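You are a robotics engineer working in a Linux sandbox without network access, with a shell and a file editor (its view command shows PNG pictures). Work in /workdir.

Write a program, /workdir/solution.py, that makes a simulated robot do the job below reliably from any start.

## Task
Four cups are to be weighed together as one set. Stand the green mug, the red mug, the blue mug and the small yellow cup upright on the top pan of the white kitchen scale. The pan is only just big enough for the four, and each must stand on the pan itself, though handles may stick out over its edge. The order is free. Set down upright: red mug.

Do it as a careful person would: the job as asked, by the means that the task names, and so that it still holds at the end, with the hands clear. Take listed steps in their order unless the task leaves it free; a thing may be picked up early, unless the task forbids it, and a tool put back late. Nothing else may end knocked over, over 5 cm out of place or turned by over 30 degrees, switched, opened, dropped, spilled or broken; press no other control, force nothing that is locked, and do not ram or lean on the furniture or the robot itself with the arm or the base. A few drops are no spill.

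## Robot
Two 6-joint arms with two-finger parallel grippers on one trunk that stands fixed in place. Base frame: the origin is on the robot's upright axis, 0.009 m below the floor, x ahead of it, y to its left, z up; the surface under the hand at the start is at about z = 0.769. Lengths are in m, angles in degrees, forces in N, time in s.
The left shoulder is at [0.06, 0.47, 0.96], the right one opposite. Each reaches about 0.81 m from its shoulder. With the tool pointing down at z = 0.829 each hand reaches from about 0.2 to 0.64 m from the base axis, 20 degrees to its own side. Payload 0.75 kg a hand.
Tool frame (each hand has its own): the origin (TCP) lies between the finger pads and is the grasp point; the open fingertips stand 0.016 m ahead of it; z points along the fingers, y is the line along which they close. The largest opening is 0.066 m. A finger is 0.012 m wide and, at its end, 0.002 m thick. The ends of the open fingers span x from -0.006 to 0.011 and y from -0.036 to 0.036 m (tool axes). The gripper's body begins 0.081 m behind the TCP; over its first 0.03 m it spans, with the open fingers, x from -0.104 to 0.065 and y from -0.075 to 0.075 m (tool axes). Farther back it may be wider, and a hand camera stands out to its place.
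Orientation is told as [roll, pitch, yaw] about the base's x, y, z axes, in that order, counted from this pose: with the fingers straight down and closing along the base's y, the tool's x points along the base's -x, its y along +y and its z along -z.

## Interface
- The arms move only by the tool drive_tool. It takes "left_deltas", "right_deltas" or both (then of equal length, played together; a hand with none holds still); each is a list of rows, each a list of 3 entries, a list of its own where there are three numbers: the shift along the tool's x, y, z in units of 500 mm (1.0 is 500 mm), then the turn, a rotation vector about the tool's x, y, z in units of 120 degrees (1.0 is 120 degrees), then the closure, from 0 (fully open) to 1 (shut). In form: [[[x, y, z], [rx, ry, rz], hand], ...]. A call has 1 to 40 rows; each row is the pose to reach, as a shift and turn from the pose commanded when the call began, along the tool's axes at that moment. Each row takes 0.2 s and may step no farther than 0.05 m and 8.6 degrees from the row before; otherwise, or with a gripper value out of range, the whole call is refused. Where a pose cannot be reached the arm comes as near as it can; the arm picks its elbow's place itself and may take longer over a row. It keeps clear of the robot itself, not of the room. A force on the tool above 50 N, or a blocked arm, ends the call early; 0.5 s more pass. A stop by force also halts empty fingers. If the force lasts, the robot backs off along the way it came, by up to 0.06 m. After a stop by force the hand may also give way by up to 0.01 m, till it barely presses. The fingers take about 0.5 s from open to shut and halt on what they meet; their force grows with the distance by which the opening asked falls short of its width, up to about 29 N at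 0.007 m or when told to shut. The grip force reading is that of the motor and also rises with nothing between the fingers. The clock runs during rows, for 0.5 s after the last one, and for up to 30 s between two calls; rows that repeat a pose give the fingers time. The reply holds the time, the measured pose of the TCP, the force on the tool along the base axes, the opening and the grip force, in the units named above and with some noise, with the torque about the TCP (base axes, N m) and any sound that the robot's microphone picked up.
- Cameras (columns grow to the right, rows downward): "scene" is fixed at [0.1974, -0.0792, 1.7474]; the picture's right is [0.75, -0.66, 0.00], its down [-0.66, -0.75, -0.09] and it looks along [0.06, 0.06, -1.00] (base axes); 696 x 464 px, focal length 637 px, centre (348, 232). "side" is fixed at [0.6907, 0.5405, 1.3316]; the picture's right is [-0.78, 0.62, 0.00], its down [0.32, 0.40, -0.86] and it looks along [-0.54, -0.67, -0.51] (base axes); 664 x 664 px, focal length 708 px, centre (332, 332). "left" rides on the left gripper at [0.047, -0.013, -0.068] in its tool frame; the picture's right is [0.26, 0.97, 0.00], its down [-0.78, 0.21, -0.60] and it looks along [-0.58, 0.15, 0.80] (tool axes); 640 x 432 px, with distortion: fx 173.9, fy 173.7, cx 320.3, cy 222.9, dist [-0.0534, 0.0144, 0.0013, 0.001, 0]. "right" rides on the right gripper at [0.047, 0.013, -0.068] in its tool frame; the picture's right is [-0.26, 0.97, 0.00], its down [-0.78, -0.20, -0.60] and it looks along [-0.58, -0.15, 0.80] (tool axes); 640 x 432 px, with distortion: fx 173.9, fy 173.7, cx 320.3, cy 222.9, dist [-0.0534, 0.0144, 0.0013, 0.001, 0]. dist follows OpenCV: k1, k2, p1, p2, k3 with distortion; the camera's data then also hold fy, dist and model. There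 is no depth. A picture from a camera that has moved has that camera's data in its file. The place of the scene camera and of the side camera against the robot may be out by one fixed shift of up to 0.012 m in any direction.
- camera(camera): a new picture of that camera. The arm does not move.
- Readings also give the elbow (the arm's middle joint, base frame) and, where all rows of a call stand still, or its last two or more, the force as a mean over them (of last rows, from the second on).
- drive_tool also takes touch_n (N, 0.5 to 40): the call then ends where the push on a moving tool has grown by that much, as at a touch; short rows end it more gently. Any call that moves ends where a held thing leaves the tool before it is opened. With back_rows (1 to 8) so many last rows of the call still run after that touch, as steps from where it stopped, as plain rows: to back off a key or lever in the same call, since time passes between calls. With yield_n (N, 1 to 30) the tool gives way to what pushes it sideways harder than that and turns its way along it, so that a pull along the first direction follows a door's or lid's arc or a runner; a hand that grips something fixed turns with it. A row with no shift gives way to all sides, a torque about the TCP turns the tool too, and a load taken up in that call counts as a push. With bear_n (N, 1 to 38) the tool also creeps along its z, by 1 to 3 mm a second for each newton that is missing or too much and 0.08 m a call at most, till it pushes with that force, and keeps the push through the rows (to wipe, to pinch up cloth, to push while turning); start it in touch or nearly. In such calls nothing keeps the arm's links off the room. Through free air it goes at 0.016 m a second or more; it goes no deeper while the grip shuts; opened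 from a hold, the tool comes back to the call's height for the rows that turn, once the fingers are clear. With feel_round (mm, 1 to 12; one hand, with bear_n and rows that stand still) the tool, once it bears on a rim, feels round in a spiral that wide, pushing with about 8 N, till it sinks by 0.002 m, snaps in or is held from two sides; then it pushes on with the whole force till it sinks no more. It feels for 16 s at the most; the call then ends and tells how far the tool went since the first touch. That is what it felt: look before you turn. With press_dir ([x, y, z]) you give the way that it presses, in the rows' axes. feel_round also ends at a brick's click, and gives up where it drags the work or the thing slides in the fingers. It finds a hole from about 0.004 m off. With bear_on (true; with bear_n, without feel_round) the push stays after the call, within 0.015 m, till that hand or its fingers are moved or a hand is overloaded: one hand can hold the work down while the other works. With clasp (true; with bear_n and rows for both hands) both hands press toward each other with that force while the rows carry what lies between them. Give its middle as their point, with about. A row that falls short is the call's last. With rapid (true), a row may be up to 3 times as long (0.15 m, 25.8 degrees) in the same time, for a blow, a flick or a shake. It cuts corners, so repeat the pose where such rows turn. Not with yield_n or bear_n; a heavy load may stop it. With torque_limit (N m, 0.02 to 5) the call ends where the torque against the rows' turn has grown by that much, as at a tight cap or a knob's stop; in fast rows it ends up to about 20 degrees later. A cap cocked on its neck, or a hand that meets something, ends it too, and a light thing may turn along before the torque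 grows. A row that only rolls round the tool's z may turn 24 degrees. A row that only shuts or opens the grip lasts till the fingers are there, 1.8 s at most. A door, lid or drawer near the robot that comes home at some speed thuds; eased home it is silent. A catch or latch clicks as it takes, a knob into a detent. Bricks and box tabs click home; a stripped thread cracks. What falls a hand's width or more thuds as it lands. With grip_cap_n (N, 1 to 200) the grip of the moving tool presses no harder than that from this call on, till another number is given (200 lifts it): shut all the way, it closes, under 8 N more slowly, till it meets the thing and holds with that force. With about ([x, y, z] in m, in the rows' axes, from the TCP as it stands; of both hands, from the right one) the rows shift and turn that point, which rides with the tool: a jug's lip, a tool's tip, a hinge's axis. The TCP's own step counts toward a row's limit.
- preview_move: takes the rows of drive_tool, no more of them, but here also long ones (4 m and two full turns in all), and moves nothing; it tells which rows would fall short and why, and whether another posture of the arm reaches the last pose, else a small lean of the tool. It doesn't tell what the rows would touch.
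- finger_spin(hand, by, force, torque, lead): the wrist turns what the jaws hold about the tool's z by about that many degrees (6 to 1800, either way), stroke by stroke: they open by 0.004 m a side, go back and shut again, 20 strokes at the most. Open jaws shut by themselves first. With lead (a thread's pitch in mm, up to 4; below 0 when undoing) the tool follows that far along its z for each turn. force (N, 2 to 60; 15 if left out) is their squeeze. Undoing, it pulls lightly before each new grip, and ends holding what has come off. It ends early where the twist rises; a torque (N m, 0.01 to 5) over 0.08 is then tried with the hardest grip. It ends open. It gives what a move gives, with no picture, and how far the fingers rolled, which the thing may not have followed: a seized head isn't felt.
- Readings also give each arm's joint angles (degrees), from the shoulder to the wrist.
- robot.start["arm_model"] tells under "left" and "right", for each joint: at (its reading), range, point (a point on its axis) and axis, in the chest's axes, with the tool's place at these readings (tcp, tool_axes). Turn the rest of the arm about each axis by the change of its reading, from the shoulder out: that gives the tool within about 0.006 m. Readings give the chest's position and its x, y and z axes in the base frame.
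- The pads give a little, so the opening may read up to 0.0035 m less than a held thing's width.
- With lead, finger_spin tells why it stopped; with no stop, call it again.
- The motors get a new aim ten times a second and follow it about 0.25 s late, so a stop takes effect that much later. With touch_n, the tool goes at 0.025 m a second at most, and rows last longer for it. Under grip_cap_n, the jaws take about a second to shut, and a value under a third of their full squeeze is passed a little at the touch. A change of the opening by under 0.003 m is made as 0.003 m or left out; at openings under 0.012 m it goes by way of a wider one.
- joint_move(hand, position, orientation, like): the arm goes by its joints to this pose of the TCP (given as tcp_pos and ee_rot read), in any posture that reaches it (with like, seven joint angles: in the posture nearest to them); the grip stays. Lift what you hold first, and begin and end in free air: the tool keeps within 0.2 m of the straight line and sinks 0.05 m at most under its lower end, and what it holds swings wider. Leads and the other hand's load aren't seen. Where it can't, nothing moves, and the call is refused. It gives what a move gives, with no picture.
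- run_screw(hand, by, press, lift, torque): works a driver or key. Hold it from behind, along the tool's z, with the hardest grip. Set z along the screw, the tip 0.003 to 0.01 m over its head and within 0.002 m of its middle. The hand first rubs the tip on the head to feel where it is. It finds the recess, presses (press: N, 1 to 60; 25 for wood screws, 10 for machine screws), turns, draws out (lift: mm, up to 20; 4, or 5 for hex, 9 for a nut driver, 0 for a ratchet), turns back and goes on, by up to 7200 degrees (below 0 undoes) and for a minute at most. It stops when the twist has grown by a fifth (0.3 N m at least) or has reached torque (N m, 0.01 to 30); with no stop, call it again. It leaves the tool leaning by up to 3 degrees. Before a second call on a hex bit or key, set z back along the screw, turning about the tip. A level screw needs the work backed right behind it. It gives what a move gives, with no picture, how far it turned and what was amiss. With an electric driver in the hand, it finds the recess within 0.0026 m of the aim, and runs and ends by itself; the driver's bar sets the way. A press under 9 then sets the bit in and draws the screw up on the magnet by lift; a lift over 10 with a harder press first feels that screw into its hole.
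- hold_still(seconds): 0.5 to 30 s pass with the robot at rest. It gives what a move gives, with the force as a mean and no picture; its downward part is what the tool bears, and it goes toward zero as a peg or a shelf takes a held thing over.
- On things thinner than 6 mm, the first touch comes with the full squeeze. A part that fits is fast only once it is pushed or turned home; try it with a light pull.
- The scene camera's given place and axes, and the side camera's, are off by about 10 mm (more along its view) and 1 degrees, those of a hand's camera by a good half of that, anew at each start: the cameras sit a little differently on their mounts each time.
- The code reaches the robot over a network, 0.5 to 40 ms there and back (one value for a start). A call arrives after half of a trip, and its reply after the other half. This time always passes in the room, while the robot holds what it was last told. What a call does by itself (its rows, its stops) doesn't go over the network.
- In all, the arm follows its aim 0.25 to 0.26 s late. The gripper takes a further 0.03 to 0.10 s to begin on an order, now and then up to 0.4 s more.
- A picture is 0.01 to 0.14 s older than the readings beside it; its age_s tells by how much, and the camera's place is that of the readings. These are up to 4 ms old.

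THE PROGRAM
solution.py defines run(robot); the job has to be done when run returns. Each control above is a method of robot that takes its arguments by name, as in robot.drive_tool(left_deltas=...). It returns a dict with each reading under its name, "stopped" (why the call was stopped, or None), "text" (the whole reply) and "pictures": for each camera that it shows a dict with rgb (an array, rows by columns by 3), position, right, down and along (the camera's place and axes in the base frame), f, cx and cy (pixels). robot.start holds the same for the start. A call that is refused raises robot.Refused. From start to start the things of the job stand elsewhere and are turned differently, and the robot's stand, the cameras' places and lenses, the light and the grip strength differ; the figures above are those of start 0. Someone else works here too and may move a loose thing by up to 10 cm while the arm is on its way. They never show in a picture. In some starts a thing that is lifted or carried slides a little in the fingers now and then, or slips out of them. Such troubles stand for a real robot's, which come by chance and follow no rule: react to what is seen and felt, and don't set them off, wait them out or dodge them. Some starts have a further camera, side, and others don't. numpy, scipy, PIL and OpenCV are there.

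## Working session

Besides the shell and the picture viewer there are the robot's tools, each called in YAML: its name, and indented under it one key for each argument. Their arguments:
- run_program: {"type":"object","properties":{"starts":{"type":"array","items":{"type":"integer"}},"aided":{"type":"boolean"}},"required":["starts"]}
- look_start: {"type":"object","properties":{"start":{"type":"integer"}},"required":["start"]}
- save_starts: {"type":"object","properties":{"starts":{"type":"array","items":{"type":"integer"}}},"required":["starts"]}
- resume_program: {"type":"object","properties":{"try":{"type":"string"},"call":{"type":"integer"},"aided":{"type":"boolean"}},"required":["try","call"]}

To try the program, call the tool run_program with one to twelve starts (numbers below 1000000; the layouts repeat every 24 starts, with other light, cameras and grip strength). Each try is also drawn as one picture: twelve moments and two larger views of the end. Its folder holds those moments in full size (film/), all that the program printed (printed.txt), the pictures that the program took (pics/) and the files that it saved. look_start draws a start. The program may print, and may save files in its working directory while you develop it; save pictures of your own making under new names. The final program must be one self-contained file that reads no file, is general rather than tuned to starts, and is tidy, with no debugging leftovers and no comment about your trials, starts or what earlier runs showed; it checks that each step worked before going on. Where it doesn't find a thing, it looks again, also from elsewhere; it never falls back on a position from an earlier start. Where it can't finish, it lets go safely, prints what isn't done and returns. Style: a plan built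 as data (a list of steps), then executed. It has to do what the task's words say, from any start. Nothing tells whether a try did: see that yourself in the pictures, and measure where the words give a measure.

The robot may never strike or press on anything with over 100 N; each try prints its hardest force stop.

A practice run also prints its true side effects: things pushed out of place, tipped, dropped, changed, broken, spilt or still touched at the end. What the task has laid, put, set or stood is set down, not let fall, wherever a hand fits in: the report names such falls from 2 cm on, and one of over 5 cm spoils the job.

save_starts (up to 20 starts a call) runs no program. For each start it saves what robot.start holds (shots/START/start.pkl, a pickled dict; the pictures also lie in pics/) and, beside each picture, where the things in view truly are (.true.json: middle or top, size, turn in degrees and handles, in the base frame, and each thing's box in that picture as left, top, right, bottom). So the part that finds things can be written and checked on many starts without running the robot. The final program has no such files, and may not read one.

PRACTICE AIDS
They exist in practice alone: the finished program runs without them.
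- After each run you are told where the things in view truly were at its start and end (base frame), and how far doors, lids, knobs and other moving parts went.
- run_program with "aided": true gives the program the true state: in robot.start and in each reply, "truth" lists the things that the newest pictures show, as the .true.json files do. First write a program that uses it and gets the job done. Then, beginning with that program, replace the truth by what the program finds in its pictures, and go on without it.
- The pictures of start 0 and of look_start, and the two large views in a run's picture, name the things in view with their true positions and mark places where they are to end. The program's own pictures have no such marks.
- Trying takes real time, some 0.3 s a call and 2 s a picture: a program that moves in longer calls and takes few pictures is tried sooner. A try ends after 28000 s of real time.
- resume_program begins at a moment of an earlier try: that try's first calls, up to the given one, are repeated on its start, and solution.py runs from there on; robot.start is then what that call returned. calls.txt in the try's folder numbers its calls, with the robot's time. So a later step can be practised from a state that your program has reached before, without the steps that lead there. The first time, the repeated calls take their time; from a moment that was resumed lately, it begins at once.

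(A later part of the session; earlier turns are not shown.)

View /workdir/dev/m0.png

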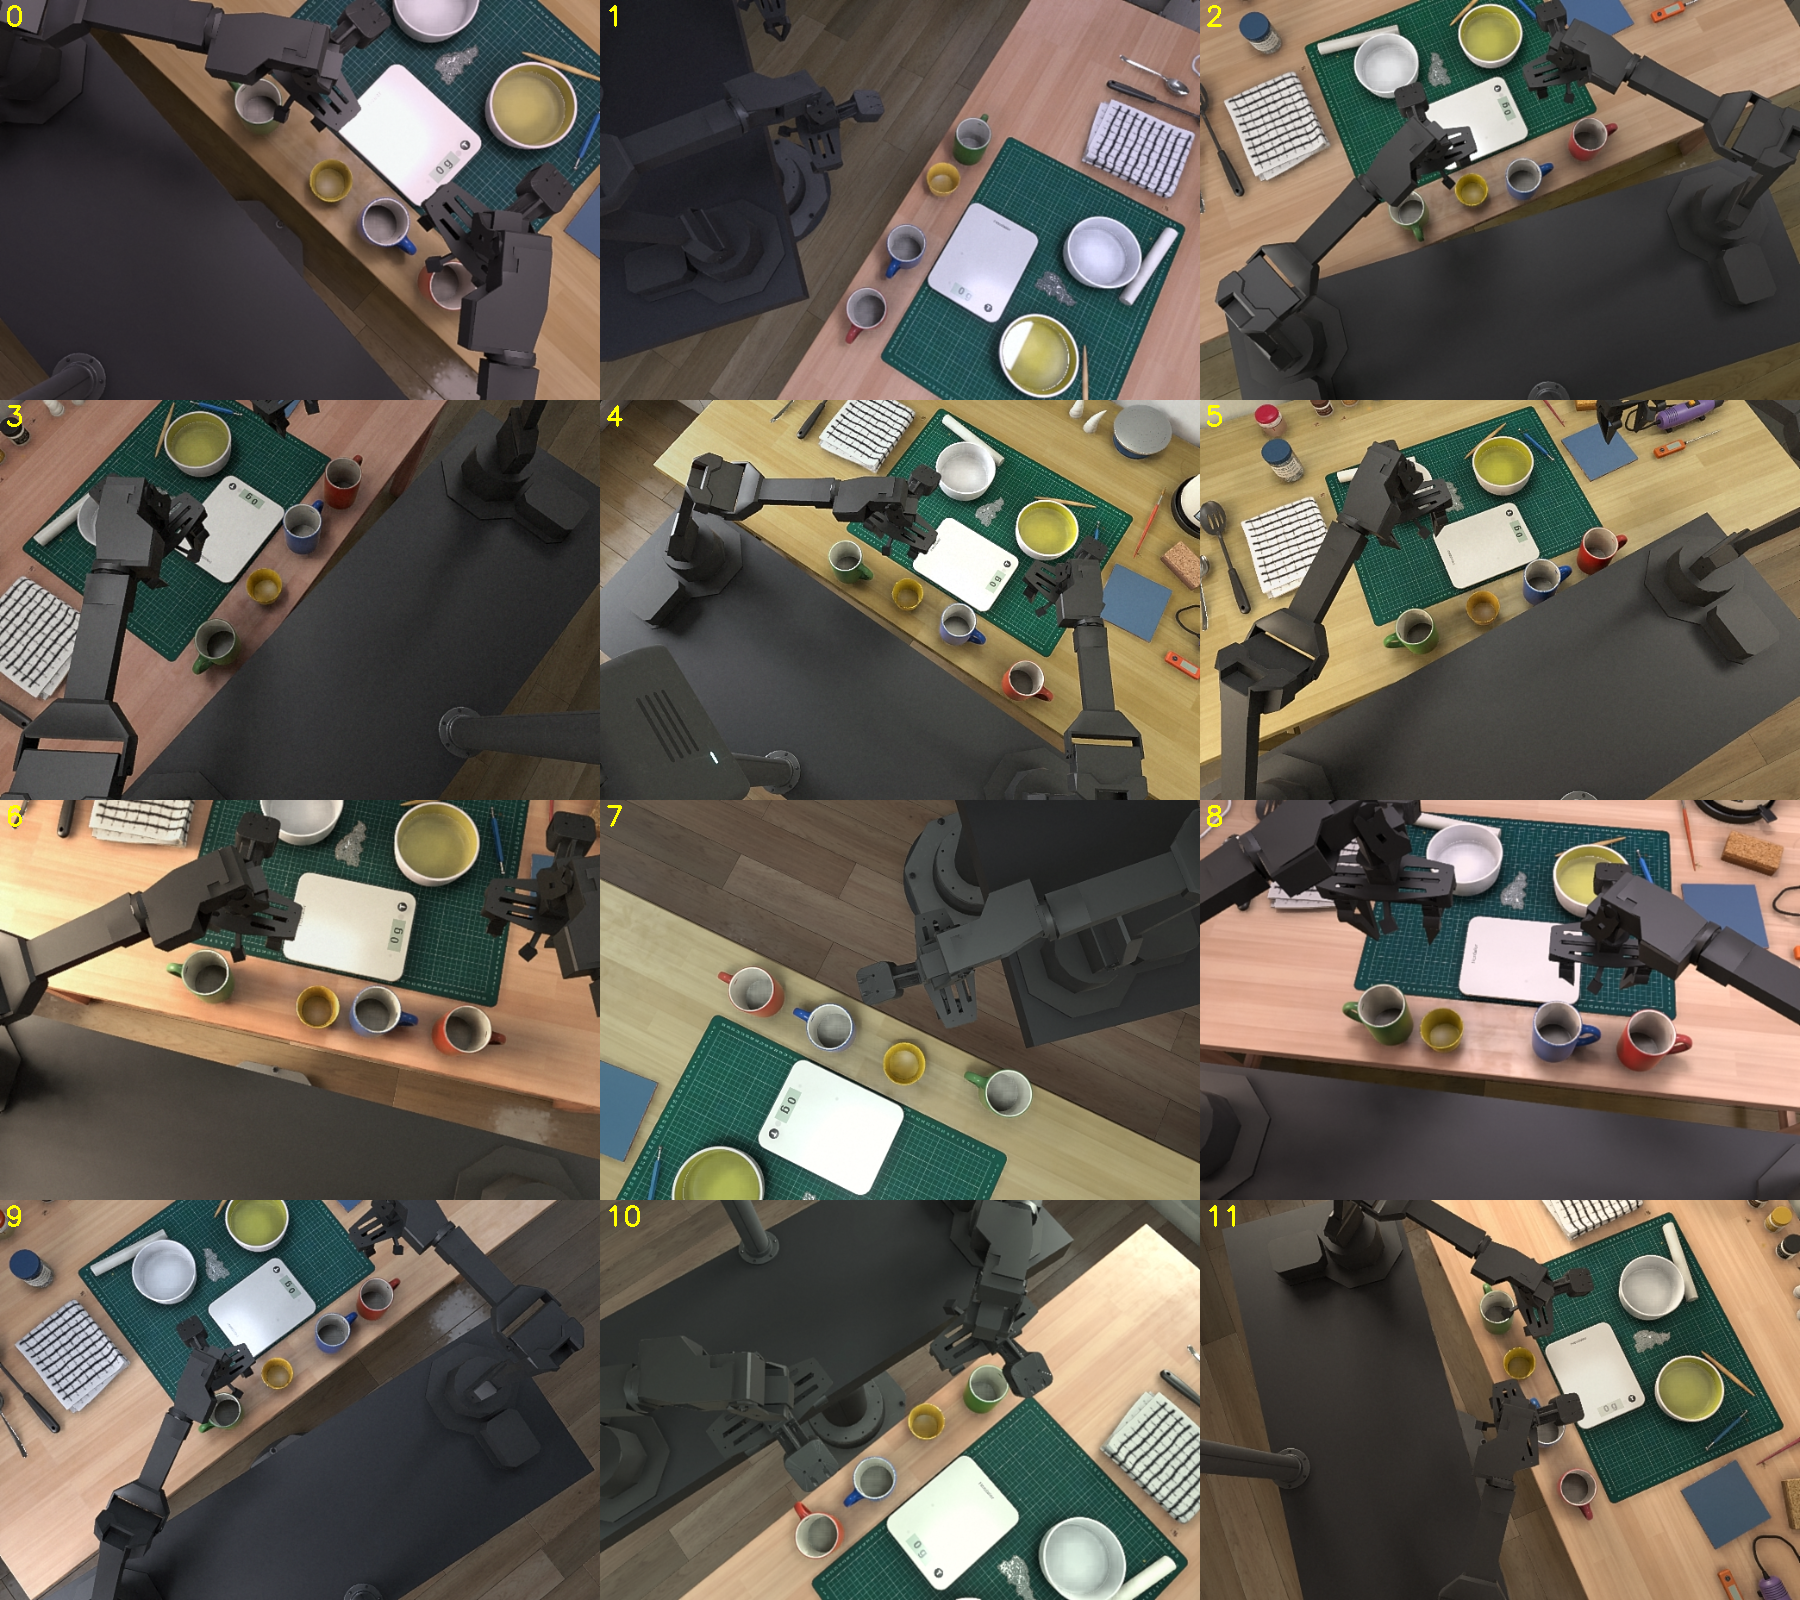

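View /workdir/dev/m1.png

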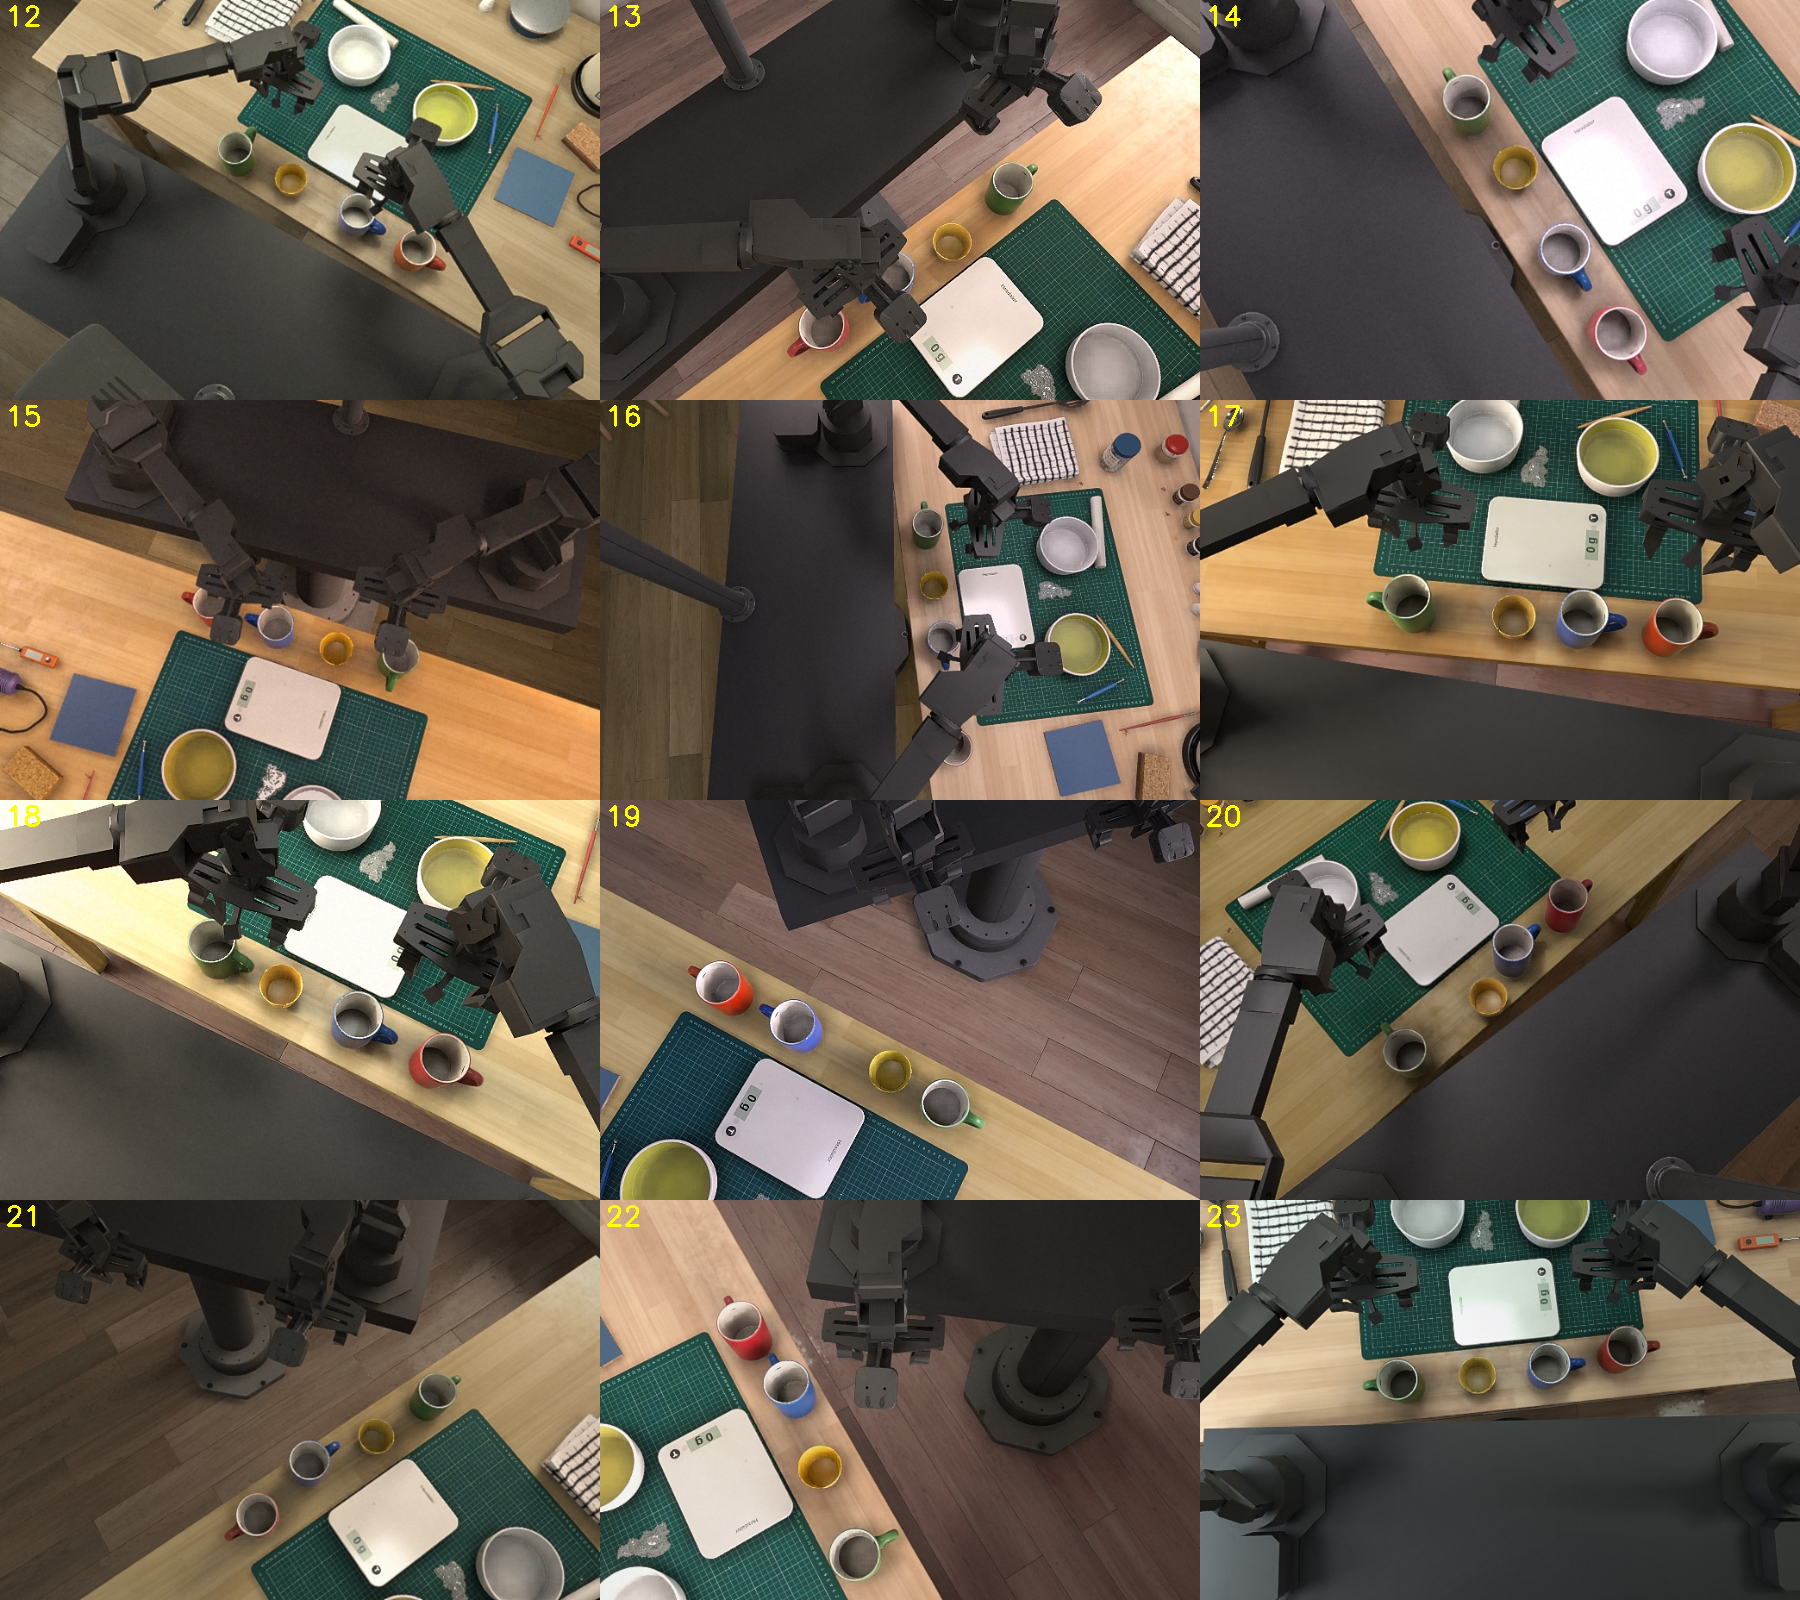

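```bash
cd /workdir; cat > solution.py <<'E'
import numpy as np, pickle, time, os
def run(robot):
    print(os.getcwd(), [k for k in robot.start], dir(robot))
    t=time.time()
    rows=[[[0,0,0.02*(i+1)],[0,0,0],0.0] for i in range(3)]
    r=robot.drive_tool(left_deltas=rows)
    print(time.time()-t, r['text'], list(r), type(r['pictures']), list(r['pictures']))
    t=time.time()
    r=robot.camera(camera='left')
    print(time.time()-t, r['text'], list(r), list(r['pictures']))
    t=time.time()
    r=robot.preview_move(left_deltas=[[[-0.8,0,0],[0,0,0],0.0]])
    print(time.time()-t, r['text'], list(r))
    t=time.time()
    r=robot.joint_move(hand='left',position=[0.35,0.3,1.05],orientation=[0,-20,-30])
    print(time.time()-t, r['text'], list(r))
    r=robot.hold_still(seconds=0.5)
    print(r['text'])
    t=time.time(); x=np.random.rand(1000,1000); y=np.linalg.inv(x); print('inv',time.time()-t)
    import sys; print(sys.version, os.cpu_count())
E
```

```text
(no output)
```

run_program:
  starts: [0]
  aided: true

```text
start 0: the program ran to its end; ended at 4 s after 5 calls; force stops 0; side effects: none; picture: runs/003_start0/film.png
truly, at the start (base frame, m): weighing cup middle [0.325, -0.025, 0.794], turned 3.0 degrees; kitchen scale pan top [0.487, -0.036, 0.79], turned 5.0 degrees; rinsing mug middle [0.342, -0.155, 0.817], turned -85.0 degrees; mug middle [0.355, -0.304, 0.817], turned -85.0 degrees; mug middle [0.314, 0.17, 0.817], turned 95.0 degrees; kitchen scale middle [0.489, -0.054, 0.781], turned 5.0 degrees; kitchen scale tare button middle [0.551, -0.134, 0.791], slid to -0.0 (shut 0.0, open 0.002); cutting mat middle [0.622, -0.032, 0.771], turned -85.0 degrees; plastic lump middle [0.646, -0.011, 0.777]; white bowl middle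 [0.681, 0.099, 0.803], turned -85.0 degrees; green bowl middle [0.674, -0.158, 0.803], turned -85.0 degrees
truly, at the end (base frame, m): weighing cup middle [0.325, -0.025, 0.794], turned 3.0 degrees; kitchen scale pan top [0.487, -0.036, 0.79], turned 5.0 degrees; rinsing mug middle [0.342, -0.155, 0.817], turned -85.0 degrees; mug middle [0.355, -0.304, 0.817], turned -85.0 degrees; mug middle [0.314, 0.17, 0.817], turned 95.0 degrees; kitchen scale tare button middle [0.551, -0.134, 0.791], slid to -0.0 (shut 0.0, open 0.002); kitchen scale middle [0.489, -0.054, 0.781], turned 5.0 degrees; checked tea towel middle [0.639, 0.395, 0.78], its own corners [[0.517, 0.468, 0.772], [0.516, 0.458, 0.778], [0.511, 0.451, 0.784], [0.528, 0.472, 0.787]], 26% lying open; green bowl middle [0.674, -0.158, 0.803], turned -85.0 degrees; cutting mat middle [0.622, -0.032, 0.771], turned -85.0 degrees; plastic lump middle [0.646, -0.011, 0.777]
truly, parts that move: kitchen scale tare button slides from 0 (shut) to 2 (open) mm: -0 at the start, -0 to -0 on the way, -0 at the end
_force', 'left_joint angles', 'left_elbow', 'right_tcp_pos', 'right_ee_rot', 'right_ft_force', 'right_torque', 'right_opening', 'right_grasp_force', 'right_joint angles', 'right_elbow', "left joints allow a turn about the tool's z of", 'chest position', 'chest axes', 'truth', 'pictures'] <class 'dict'> []
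1.3900487422943115 taken ['stopped', 'text', 'taken', 'truth', 'pictures'] ['left']
0.11584186553955078 left hand would fall short: row 1 (row 1: the arm is stretched; short by 0.288 m and 0.0 degrees; no clear posture reaches the last pose from here) ['stopped', 'text', 'left hand would fall short', 'truth', 'pictures']
1.1130986213684082 t: 2.9
left_tcp_pos: [0.3509, 0.298, 1.0409]
left_ee_rot: [-0.1, -18.2, -29.9]
left_ft_force: [10.7, -7.2, 5.6]
left_torque: [0.23, 0.23, 0.0]
left_opening: 0.066
left_grasp_force: 0.0
left_joint angles: [30.6, -15.4, 0.0, 111.9, -0.1, 65.3, 0.7]
left_elbow: [0.0411, 0.4809, 1.2648]
right_tcp_pos: [0.3648, -0.205, 1.0457]
right_ee_rot: [-0.5, 0.5, 0.0]
right_ft_force: [-1.2, -0.1, -0.3]
right_torque: [0.11, -0.18, -0.01]
right_opening: 0.066
right_grasp_force: 0.0
right_joint angles: [41.0, 9.1, 0.0, 81.2, 0.0, 90.5, 40.9]
right_elbow: [0.1399, -0.3999, 1.2471]
chest position: [-0.0, -0.0001, 0.96]
chest axes: [[1.0, 0.0, 0.0], [0.0, 1.0, 0.0], [0.0, 0.0, 1.0]] ['stopped', 'text', 't', 'left_tcp_pos', 'left_ee_rot', 'left_ft_force', 'left_torque', 'left_opening', 'left_grasp_force', 'left_joint angles', 'left_elbow', 'right_tcp_pos', 'right_ee_rot', 'right_ft_force', 'right_torque', 'right_opening', 'right_grasp_force', 'right_joint angles', 'right_elbow', 'chest position', 'chest axes', 'truth', 'pictures']
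t: 4.0
left_tcp_pos: [0.3511, 0.2985, 1.0406]
left_ee_rot: [-0.1, -18.1, -29.9]
left_ft_force: [11.6, -8.1, 6.3]
left_mean force: [11.45, -8.37, 5.46]
left_torque: [0.21, 0.28, 0.01]
left_opening: 0.066
left_grasp_force: 0.0
left_joint angles: [30.6, -15.4, 0.0, 112.1, -0.1, 65.3, 0.6]
left_elbow: [0.0411, 0.4809, 1.2648]
right_tcp_pos: [0.3648, -0.2051, 1.0457]
right_ee_rot: [-0.5, 0.5, 0.0]
right_ft_force: [-0.9, -0.9, -1.3]
right_mean force: [-1.18, -0.61, -0.67]
right_torque: [0.14, -0.19, 0.03]
right_opening: 0.066
right_grasp_force: 0.1
right_joint angles: [41.0, 9.1, 0.0, 81.2, 0.0, 90.5, 40.9]
right_elbow: [0.1399, -0.3999, 1.2471]
chest position: [-0.0, -0.0001, 0.96]
chest axes: [[1.0, 0.0, 0.0], [0.0, 1.0, 0.0], [0.0, 0.0, 1.0]]
inv 0.10717058181762695
3.13.15 (main, Aug  5 2026, 12:25:43) [GCC 15.3.0] 2
```

```bash
cd /workdir; ls -R runs/003_start0 | head -40; head -c 2500 runs/003_start0/printed.txt; cat runs/003_start0/calls.txt
```

```text
runs/003_start0:
calls.txt
film
film.png
pics
printed.txt
solution.py

runs/003_start0/film:
00_0s.png
01_0s.png
02_0s.png
03_0s.png
04_0s.png
05_0s.png
06_4s.png
07_4s.png
08_4s.png
09_4s.png
10_4s.png
11_4s.png

runs/003_start0/pics:
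000_left.json
000_left.png
000_right.json
000_right.png
000_scene.json
000_scene.png
000_side.json
000_side.png
002_left.json
002_left.png
/workdir/runs/003_start0 ['stopped', 'text', 't', 'left_tcp_pos', 'left_ee_rot', 'left_ft_force', 'left_torque', 'left_opening', 'left_grasp_force', 'left_joint angles', 'left_elbow', 'right_tcp_pos', 'right_ee_rot', 'right_ft_force', 'right_torque', 'right_opening', 'right_grasp_force', 'right_joint angles', 'right_elbow', 'chest position', 'chest axes', 'truth', 'pictures', 'arm_model'] ['Refused', '__class__', '__copy__', '__deepcopy__', '__delattr__', '__dict__', '__dir__', '__doc__', '__eq__', '__firstlineno__', '__format__', '__ge__', '__getattr__', '__getattribute__', '__getstate__', '__gt__', '__hash__', '__init__', '__init_subclass__', '__le__', '__lt__', '__module__', '__ne__', '__new__', '__reduce__', '__reduce_ex__', '__repr__', '__setattr__', '__sizeof__', '__static_attributes__', '__str__', '__subclasshook__', '__weakref__', '_answer', '_n', 'start']
0.7908704280853271 t: 1.2
left_tcp_pos: [0.3445, 0.081, 0.9917]
left_ee_rot: [1.0, 0.8, -0.1]
left_ft_force: [10.8, -15.2, 5.6]
left_torque: [0.28, 0.1, 0.03]
left_opening: 0.066
left_grasp_force: 0.0
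left_joint angles: [53.8, 26.4, 0.0, 65.7, 0.1, 89.2, 53.7]
left_elbow: [0.17, 0.3192, 1.2022]
right_tcp_pos: [0.3648, -0.2051, 1.0457]
right_ee_rot: [-0.5, 0.5, 0.0]
right_ft_force: [-1.0, 0.3, 0.4]
right_torque: [0.11, -0.22, 0.01]
right_opening: 0.066
right_grasp_force: 0.0
right_joint angles: [41.0, 9.1, 0.0, 81.2, 0.0, 90.5, 40.9]
right_elbow: [0.1399, -0.3999, 1.2471]
left joints allow a turn about the tool's z of: [220.0, -120.0]
chest position: [-0.0, -0.0001, 0.96]
chest axes: [[1.0, 0.0, 0.0], [0.0, 1.0, 0.0], [0.0, 0.0, 1.0]] ['stopped', 'text', 't', 'left_tcp_pos', 'left_ee_rot', 'left_ft_force', 'left_torque', 'left_opening', 'left_grasp_force', 'left_joint angles', 'left_elbow', 'right_tcp_pos', 'right_ee_rot', 'right_ft_force', 'right_torque', 'right_opening', 'right_grasp_force', 'right_joint angles', 'right_elbow', "left joints allow a turn about the tool's z of", 'chest position', 'chest axes', 'truth', 'pictures'] <class 'dict'> []
1.3900487422943115 taken ['stopped', 'text', 'taken', 'truth', 'pictures'] ['left']
0.11584186553955078 left hand would fall short: row 1 (row 1: the arm is stretched; short by 0.288 m and 0.0 degrees; no clear posture reaches the last pose from here) ['stopped', 'text', 'left hand would fall short', 'truth', 'pictures']
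1.1130986213684082 t: 2.9
left_tcp_pos: [0.3509, 0.298, 1.0409]
left_ee_rot: [-0.1, -18.2, -29.9]
left_ft_force: [10.7, -7.2, 5.6]
lef1 1.2 s drive_tool
2 1.2 s camera
3 1.3 s preview_move
4 2.9 s joint_move
5 4.0 s hold_still
```

View /workdir/runs/003_start0/film.png

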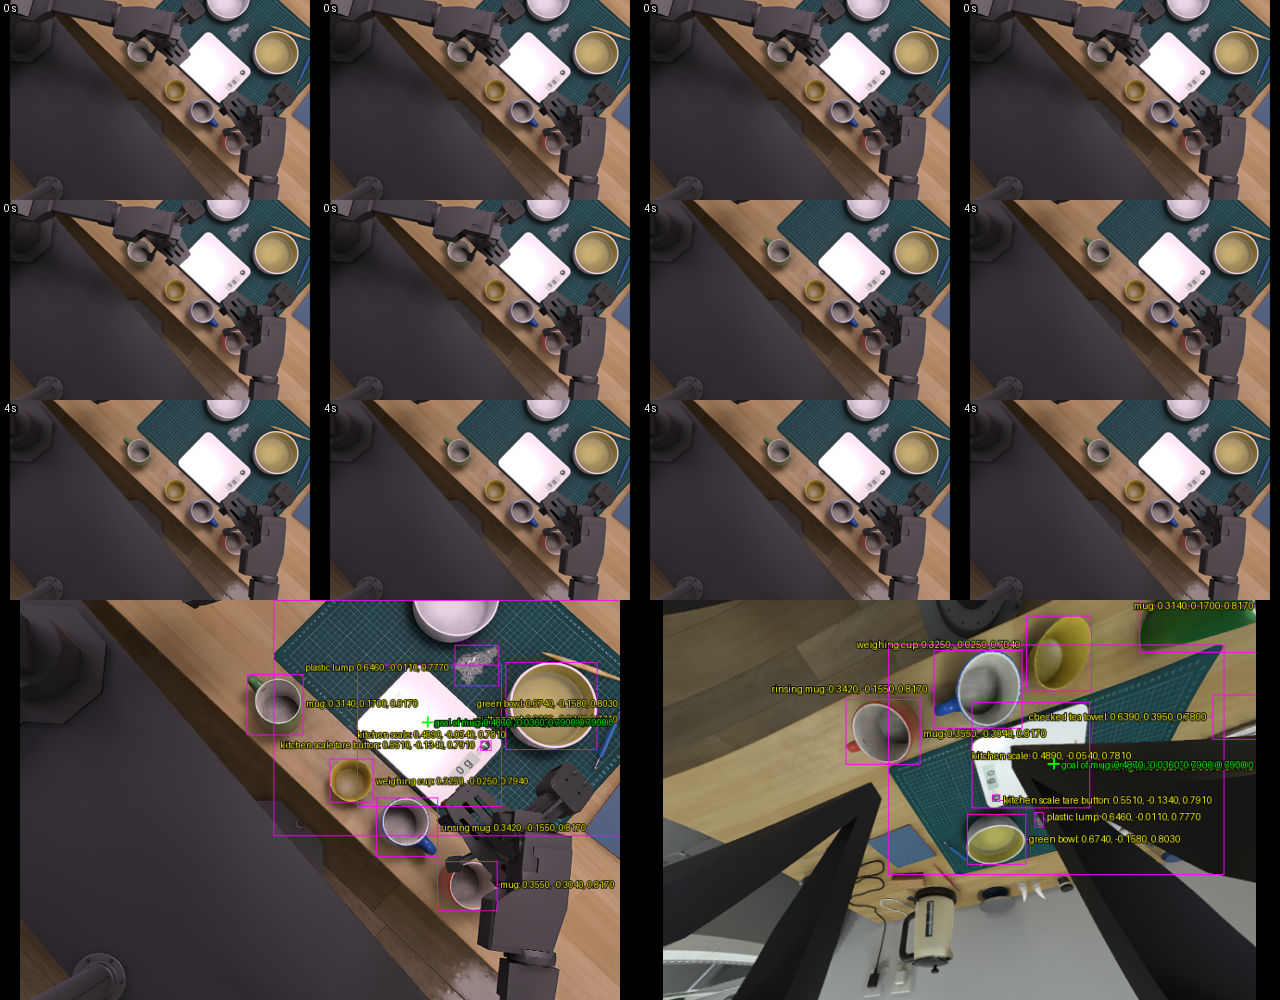

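```bash
cd /workdir; cat > dev/k0.py <<'E'
import numpy as np, pickle, time
from scipy.spatial.transform import Rotation as Rot
R0=np.diag([-1.,1.,-1.])
def rx(a): c,s=np.cos(a),np.sin(a); return np.array([[1,0,0],[0,c,-s],[0,s,c]])
def ry(a): c,s=np.cos(a),np.sin(a); return np.array([[c,0,s],[0,1,0],[-s,0,c]])
def rz(a): c,s=np.cos(a),np.sin(a); return np.array([[c,-s,0],[s,c,0],[0,0,1]])
def rpy2R(e): return Rot.from_euler('xyz',e,degrees=True).as_matrix()@R0
def R2rpy(R): return Rot.from_matrix(R@R0).as_euler('xyz',degrees=True)
def T(R,p):
    M=np.eye(4); M[:3,:3]=R; M[:3,3]=p; return M
SH={'left':np.array([0.06,0.47,0.96]),'right':np.array([0.06,-0.47,0.96])}
L1=np.hypot(.3,.06); A1=np.arctan2(.06,.3); L2=.3; L3=.2
# q: az, shoulder, elbow, roll, pitch, spin (unified convention)
def fk(hand,q):
    R=rz(q[0])@ry(q[1]); p=SH[hand]+R@[.06,0,.3]
    R=R@ry(q[2]); p=p+R@[0,0,L2]
    R=R@rz(q[3])@ry(q[4])@rz(q[5]); p=p+R@[0,0,L3]
    return T(R,p)
def ik(hand,M):
    w=M[:3,3]-L3*M[:3,2]-SH[hand]
    az=np.arctan2(w[1],w[0]); r=np.hypot(w[0],w[1]); d=np.hypot(r,w[2])
    c=(d*d-L1*L1-L2*L2)/(2*L1*L2)
    if abs(c)>1: return None
    b=np.arccos(c)
    a=np.arctan2(r,w[2])-np.arctan2(L2*np.sin(b),L1+L2*np.cos(b))
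    q1=a-A1; q2=b+A1
    W=(rz(az)@ry(q1+q2)).T@M[:3,:3]
    q4=np.arccos(np.clip(W[2,2],-1,1)); q3=np.arctan2(W[1,2],W[0,2]); q5=np.arctan2(W[2,1],-W[2,0])
    return np.array([az,q1,q2,q3,q4,q5])
def pose(r,hand): return T(rpy2R(r[hand+'_ee_rot']),r[hand+'_tcp_pos'])
class Arm:
    def __init__(s,robot,hand,log):
        s.robot=robot; s.hand=hand; s.r=robot.start; s.cmd=pose(s.r,hand); s.grip=0.; s.log=log
    def rec(s,r,tag):
        s.r=r; s.log.append(dict(tag=tag,hand=s.hand,cmd=s.cmd.copy(),grip=s.grip,**{k:v for k,v in r.items() if k not in('pictures','text','truth')}))
    def jump(s,M,tag='jump'):
        r=s.robot.joint_move(hand=s.hand,position=[float(x) for x in M[:3,3]],orientation=[float(x) for x in R2rpy(M[:3,:3])]); s.cmd=M.copy(); s.rec(r,tag)
    def go(s,M,step=0.03,grip=None,hold=1,tag='go',**kw):
        if grip is not None: s.grip=grip
        D=np.linalg.inv(s.cmd)@M; rv=Rot.from_matrix(D[:3,:3]).as_rotvec(degrees=True)
        n=int(max(1,np.ceil(np.linalg.norm(D[:3,3])/step),np.ceil(np.linalg.norm(rv)/7)))
        rows=[[(D[:3,3]*(i+1)/n/.5).tolist(),(rv*(i+1)/n/120).tolist(),float(s.grip)] for i in range(n)]
        rows+=[rows[-1]]*hold
        r=s.robot.drive_tool(**{s.hand+'_deltas':rows},**kw); s.cmd=M.copy(); s.rec(r,tag); return r
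    def shot(s,cam=None,tag='pic'):
        cam=cam or s.hand
        r=s.robot.camera(camera=cam)
        s.log.append(dict(tag=tag,cam=cam,hand=s.hand,pic=r['pictures'][cam],truth=r.get('truth'),read=dict(s.r,pictures=None,truth=None),cmd=s.cmd.copy()))
        return r
E
cat > dev/e1.py <<'E'
def run(robot):
    log=[]
    L=Arm(robot,'left',log); Rr=Arm(robot,'right',log)
    Rr.jump(T(rpy2R([0,0,0]),[0.35,-0.5,1.1]))
    M=T(rpy2R([0,-15,-40]),[0.45,0.05,0.97])
    L.jump(M)
    q0=ik('left',M)
    for j in range(6):
        for d in [0.3,0.6,0.9,1.2,1.8,2.4,2.1,1.8,1.5,1.2,0.9,0.6,0.3,0,-0.6,-1.2,0]:
            q=q0.copy(); q[j]+=np.radians(d)
            L.go(fk('left',q),tag=f'j{j}')
    for p,e in [([0.4,0.0,1.0],[0,0,0]),([0.45,0.0,0.95],[0,0,-45]),([0.45,0.0,0.95],[0,-25,-45]),([0.45,0.0,0.95],[0,0,45]),([0.42,0.05,0.95],[0,0,-135]),
                ([0.35,0.1,0.95],[0,10,-45]),([0.3,0.15,0.95],[0,0,-45]),([0.55,0.0,0.95],[0,-30,-45]),([0.42,0.0,0.92],[15,0,-45]),([0.42,0.0,0.92],[-15,0,-45]),([0.4,0.0,1.0],[0,0,0])]:
        L.go(T(rpy2R(e),p)); L.shot()
    L.jump(T(rpy2R([0,0,0]),[0.35,0.5,1.1]))
    L.shot('scene'); L.shot('side')
    pickle.dump(log,open('log.pkl','wb'))
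E
cat dev/k0.py dev/e1.py > solution.py
python3 - <<'E'
import sys; sys.path.insert(0,'/workdir/dev')
from k0 import *
for s in range(4):
    d=pickle.load(open(f'/workdir/shots/{s}/start.pkl','rb'))
    for h in ['left','right']:
        print(h,np.degrees(ik(h,pose(d,h))).round(2),d['arm_model'][h]['at'])
E
```

```text
left [-5.380e+01  2.618e+01  5.946e+01  1.000e-02  9.522e+01 -5.370e+01] [53.78, 26.27, 0.0, 59.35, 0.03, 95.29, 53.67]
right [ 4.101e+01  8.980e+00  8.127e+01 -5.000e-02  9.046e+01  4.100e+01] [41.03, 9.11, 0.0, 81.16, -0.04, 90.5, 40.94]
left [-66.3   51.15  28.07  -0.   101.76 -66.2 ] [66.31, 51.32, 0.0, 27.86, 0.04, 101.84, 66.18]
right [ 1.9420e+01 -1.6810e+01  1.2254e+02 -9.0000e-02  7.4930e+01  1.9340e+01] [19.45, -16.75, 0.0, 122.5, -0.12, 74.92, 19.34]
left [-60.56  18.13  62.52  -0.   100.16 -60.56] [60.56, 18.19, 0.0, 62.5, 0.02, 100.12, 60.54]
right [4.148e+01 1.107e+01 8.044e+01 3.000e-02 8.913e+01 4.128e+01] [41.51, 11.25, 0.0, 80.29, 0.03, 89.17, 41.26]
left [-51.65  15.72  78.09  -0.1   87.03 -51.64] [51.67, 15.83, 0.0, 78.01, 0.1, 87.01, 51.59]
right [ 4.185e+01  1.223e+01  8.096e+01 -4.000e-02  8.751e+01  4.185e+01] [41.83, 12.35, 0.0, 80.85, 0.0, 87.53, 41.76]
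```

run_program:
  starts: [0,2]
  aided: true

```text
start 0: the program ran to its end; ended at 129 s after 129 calls; force stops 0; side effects: none; picture: runs/004_start0/film.png
truly, at the start (base frame, m): weighing cup middle [0.325, -0.025, 0.794], turned 3.0 degrees; kitchen scale pan top [0.487, -0.036, 0.79], turned 5.0 degrees; rinsing mug middle [0.342, -0.155, 0.817], turned -85.0 degrees; mug middle [0.355, -0.304, 0.817], turned -85.0 degrees; mug middle [0.314, 0.17, 0.817], turned 95.0 degrees; kitchen scale middle [0.489, -0.054, 0.781], turned 5.0 degrees; kitchen scale tare button middle [0.551, -0.134, 0.791], slid to -0.0 (shut 0.0, open 0.002); cutting mat middle [0.622, -0.032, 0.771], turned -85.0 degrees; plastic lump middle [0.646, -0.011, 0.777]; white bowl middle [0.681, 0.099, 0.803], turned -85.0 degrees; green bowl middle [0.674, -0.158, 0.803], turned -85.0 degrees
truly, at the end (base frame, m): weighing cup middle [0.325, -0.025, 0.794], turned 3.0 degrees; kitchen scale pan top [0.487, -0.036, 0.79], turned 5.0 degrees; rinsing mug middle [0.342, -0.155, 0.817], turned -85.0 degrees; mug middle [0.355, -0.304, 0.817], turned -85.0 degrees; mug middle [0.314, 0.17, 0.817], turned 95.0 degrees; probe thermometer middle [0.617, -0.664, 0.777], turned -85.0 degrees; spoon middle [0.581, 0.612, 0.778], turned -4.0 degrees; slotted spoon middle [0.66, 0.549, 0.781], turned 10.0 degrees; checked tea towel middle [0.639, 0.395, 0.78], its own corners [[0.517, 0.468, 0.772], [0.516, 0.458, 0.778], [0.511, 0.451, 0.784], [0.528, 0.472, 0.787]], 26% lying open
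truly, parts that move: kitchen scale tare button slides from 0 (shut) to 2 (open) mm: -0 at the start, -0 to -0 on the way, -0 at the end; thermometer button slides from 0 (shut) to 2 (open) mm: -0 at the start, -0 to -0 on the way, -0 at the end

start 2: the program ran to its end; ended at 123 s after 129 calls; force stops 0; side effects: none; picture: runs/004_start2/film.png
truly, at the start (base frame, m): weighing cup middle [0.279, 0.026, 0.777], turned -83.0 degrees; kitchen scale pan top [0.439, -0.007, 0.773], turned 7.0 degrees; rinsing mug middle [0.268, -0.11, 0.799], turned -82.0 degrees; mug middle [0.316, -0.279, 0.799], turned -83.0 degrees; mug middle [0.253, 0.171, 0.799], turned -173.0 degrees; kitchen scale tare button middle [0.506, -0.103, 0.774], slid to -0.0 (shut 0.0, open 0.002); kitchen scale middle [0.441, -0.024, 0.764], turned 7.0 degrees; green bowl middle [0.629, -0.122, 0.785], turned -83.0 degrees; cutting mat middle [0.574, 0.002, 0.753], turned -83.0 degrees; plastic lump middle [0.597, 0.024, 0.76]; ball-ended modelling tool middle [0.698, -0.235, 0.759], turned 25.0 degrees; ceramic tile middle [0.637, -0.393, 0.755], turned -78.0 degrees
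truly, at the end (base frame, m): weighing cup middle [0.279, 0.026, 0.777], turned -83.0 degrees; kitchen scale pan top [0.439, -0.007, 0.773], turned 7.0 degrees; rinsing mug middle [0.268, -0.11, 0.799], turned -82.0 degrees; mug middle [0.316, -0.279, 0.799], turned -83.0 degrees; mug middle [0.253, 0.171, 0.799], turned -173.0 degrees; checked tea towel middle [0.575, 0.429, 0.763], its own corners [[0.452, 0.498, 0.755], [0.451, 0.488, 0.761], [0.446, 0.481, 0.766], [0.462, 0.502, 0.77]], 26% lying open; spoon middle [0.511, 0.644, 0.761], turned -2.0 degrees; slotted spoon middle [0.592, 0.583, 0.763], turned 12.0 degrees; probe thermometer middle [0.59, -0.631, 0.76], turned -83.0 degrees
truly, parts that move: kitchen scale tare button slides from 0 (shut) to 2 (open) mm: -0 at the start, -0 to -0 on the way, -0 at the end; thermometer button slides from 0 (shut) to 2 (open) mm: -0 at the start, -0 to -0 on the way, -0 at the end
```

```bash
cd /workdir; cat > dev/a1.py <<'E'
import sys; sys.path.insert(0,'/workdir/dev')
from k0 import *
import matplotlib; matplotlib.use('Agg'); import matplotlib.pyplot as plt
fig,ax=plt.subplots(6,2,figsize=(16,12))
for k,s in enumerate([0,2]):
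    log=pickle.load(open(f'/workdir/runs/004_start{s}/log.pkl','rb'))
    C=[];Q=[];J=[]
    for e in log:
        if e['hand']=='left' and 'pic' not in e:
            C.append(np.degrees(ik('left',e['cmd']))); Q.append(np.degrees(ik('left',pose(e,'left'))))
    C=np.array(C);Q=np.array(Q)
    for j in range(6):
        ax[j,k].plot(C[:103,j]-C[0,j],'.-'); ax[j,k].plot(Q[:103,j]-C[0,j],'.-'); ax[j,k].grid()
    print((Q-C)[103:].round(1))
plt.tight_layout(); plt.savefig('/workdir/dev/p.png',dpi=80)
E
python3 dev/a1.py
```

```text
Traceback (most recent call last):
  File "/workdir/dev/a1.py", line 3, in <module>
    import matplotlib; matplotlib.use('Agg'); import matplotlib.pyplot as plt
    ^^^^^^^^^^^^^^^^^
ModuleNotFoundError: No module named 'matplotlib'
```

```bash
cd /workdir; cat > dev/a1.py <<'E'
import sys; sys.path.insert(0,'/workdir/dev')
from k0 import *
np.set_printoptions(linewidth=200,precision=2,suppress=True)
for k,s in enumerate([0,2]):
    log=pickle.load(open(f'/workdir/runs/004_start{s}/log.pkl','rb'))
    C=[];Q=[];J=[]
    for e in log:
        if e['hand']=='left' and 'pic' not in e:
            C.append(np.degrees(ik('left',e['cmd']))); Q.append(np.degrees(ik('left',pose(e,'left'))))
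    C=np.array(C);Q=np.array(Q)
    print('q0',C[0],'err',Q[0]-C[0])
    print('cmd',(C[1:18,0]-C[0,0]))
    for j in range(6):
        print(j,(Q[1+17*j:18+17*j,j]-C[0,j]))
    print((Q-C)[103:].round(1))
E
python3 dev/a1.py; pip list 2>/dev/null | head -40; which gcc g++
```

```text
AttributeError: 'NoneType' object has no attribute 'degrees'

The above exception was the direct cause of the following exception:

Traceback (most recent call last):
  File "/workdir/dev/a1.py", line 9, in <module>
    C.append(np.degrees(ik('left',e['cmd']))); Q.append(np.degrees(ik('left',pose(e,'left'))))
             ~~~~~~~~~~^^^^^^^^^^^^^^^^^^^^^
TypeError: loop of ufunc does not support argument 0 of type NoneType which has no callable degrees method
which: no gcc in (/usr/local/sbin:/usr/local/bin:/usr/sbin:/usr/bin:/sbin:/bin)
which: no g++ in (/usr/local/sbin:/usr/local/bin:/usr/sbin:/usr/bin:/sbin:/bin)
```

```bash
cd /workdir; sed -i 's/    if abs(c)>1: return None/    c=np.clip(c,-1,1)/' dev/k0.py; python3 dev/a1.py; python3 -c "
import importlib
for m in ['numba','sklearn','skimage','torch','mujoco']:
    try: importlib.import_module(m); print(m,'yes')
    except Exception as e: print(m,'no')"
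```

```text
q0 [-47.83  35.19  56.23   2.1   73.73  -8.15] err [-0.08  0.38  0.61 -0.37  0.58 -0.2 ]
cmd [ 0.3  0.6  0.9  1.2  1.8  2.4  2.1  1.8  1.5  1.2  0.9  0.6  0.3 -0.  -0.6 -1.2 -0. ]
0 [ 0.33  0.51  0.86  1.08  1.67  2.33  2.32  2.    1.67  1.35  1.06  0.71  0.46  0.18 -0.51 -1.08 -0.23]
1 [0.89 0.98 1.31 1.41 1.98 2.44 2.68 2.68 2.71 2.6  2.62 2.61 2.69 2.61 2.27 1.31 1.37]
2 [ 0.95  1.04  1.49  1.66  1.88  2.68  2.54  2.33  1.82  1.71  1.5   1.16  0.64  0.36  0.26 -0.24 -0.06]
3 [ 0.02  0.47  0.44  0.91  1.52  2.02  2.02  1.72  1.69  1.52  1.    0.72  0.42  0.12 -0.53 -1.4  -0.36]
4 [-0.05 -0.02  0.68  1.16  2.17  2.69  2.4   1.53  1.52  1.29  1.29  0.39  0.13  0.32 -0.48 -0.72 -0.54]
5 [ 0.07  0.47  0.7   1.04  1.58  2.19  2.19  1.84  1.58  1.58  1.32  1.32  0.47  0.32 -0.4  -0.66 -0.16]
[[  1.9  -0.5   3.7   2.1  -6.3  15.3]
 [ -2.1  -5.2   2.9   2.1  -1.3 -30.5]
 [ -6.7  -4.6   7.2  18.1   3.2 -41.5]
 [ -2.2  -5.9   5.2   2.2  -2.4 -30.2]
 [ -5.4 -10.1  17.    2.4  -8.4 -35. ]
 [ -8.4  -3.5   5.1  -2.9  -5.9 -37. ]
 [-16.5   3.3  -5.1   3.1   0.3 -46.4]
 [ -4.4 -25.5  42.2  21.4 -14.3 -41.7]
 [  0.4  -6.1   5.6   0.5  -1.9 -29.5]
 [ -1.1 -28.   51.6   4.3 -37.7 -21.2]
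 [ -1.7 -18.   27.7   3.8 -19.4 -29.3]
 [ -0.3   1.5  -0.    0.2  -0.4  -0.3]]
q0 [-47.83  35.19  56.23   2.1   73.73  -8.15] err [-0.22  0.29  0.87  0.15  0.38 -0.29]
cmd [ 0.3  0.6  0.9  1.2  1.8  2.4  2.1  1.8  1.5  1.2  0.9  0.6  0.3 -0.  -0.6 -1.2 -0. ]
0 [ 0.2   0.61  0.67  1.    1.62  2.27  2.28  1.97  1.63  1.33  1.02  0.76  0.44  0.12 -0.49 -1.18 -0.23]
1 [0.38 1.03 1.08 1.34 2.18 2.67 2.82 2.76 2.81 2.84 2.78 2.79 2.85 2.78 2.16 1.74 1.69]
2 [ 0.51  1.16  1.11  1.44  2.22  2.42  2.4   2.32  2.05  1.88  1.91  1.21  1.02  0.7   0.04 -0.63 -0.14]
3 [ 0.08  0.28  0.75  1.24  1.75  2.14  2.11  2.11  1.6   1.22  1.22  0.73  0.21  0.21 -0.45 -0.96 -0.23]
4 [ 0.34  0.54  0.54  0.99  1.32  2.63  2.65  1.88  1.88  1.1   1.15  0.34  0.35 -0.16 -0.76 -1.27 -0.48]
5 [-0.11  0.49  0.88  0.88  1.71  2.21  2.25  1.91  1.91  1.53  1.36  1.11  0.76  0.27  0.03 -0.73  0.03]
[[  1.6  -1.4   4.5   2.3  -6.8  14.6]
 [ -2.2  -5.9   4.4   2.2  -1.7 -31.3]
 [ -6.8  -4.3   6.7  17.8   4.1 -41.6]
 [ -2.2  -4.7   2.1   2.2  -0.6 -30.7]
 [ -5.4 -10.3  17.3   2.3  -8.6 -35.3]
 [ -8.4  -3.    4.1  -3.3  -5.  -37.2]
 [-17.    3.7  -5.5   3.3   0.6 -47.4]
 [ -4.6 -25.7  42.   21.7 -13.6 -42. ]
 [  0.3  -7.4   6.3   0.4  -2.9 -29.8]
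 [ -1.1 -28.2  51.6   4.6 -37.7 -21.6]
 [ -1.5 -18.2  27.6   3.6 -19.3 -29.5]
 [ -0.4   1.7  -0.3   0.2  -0.1  -0.5]]
numba no
sklearn no
skimage no
torch no
mujoco yes
```

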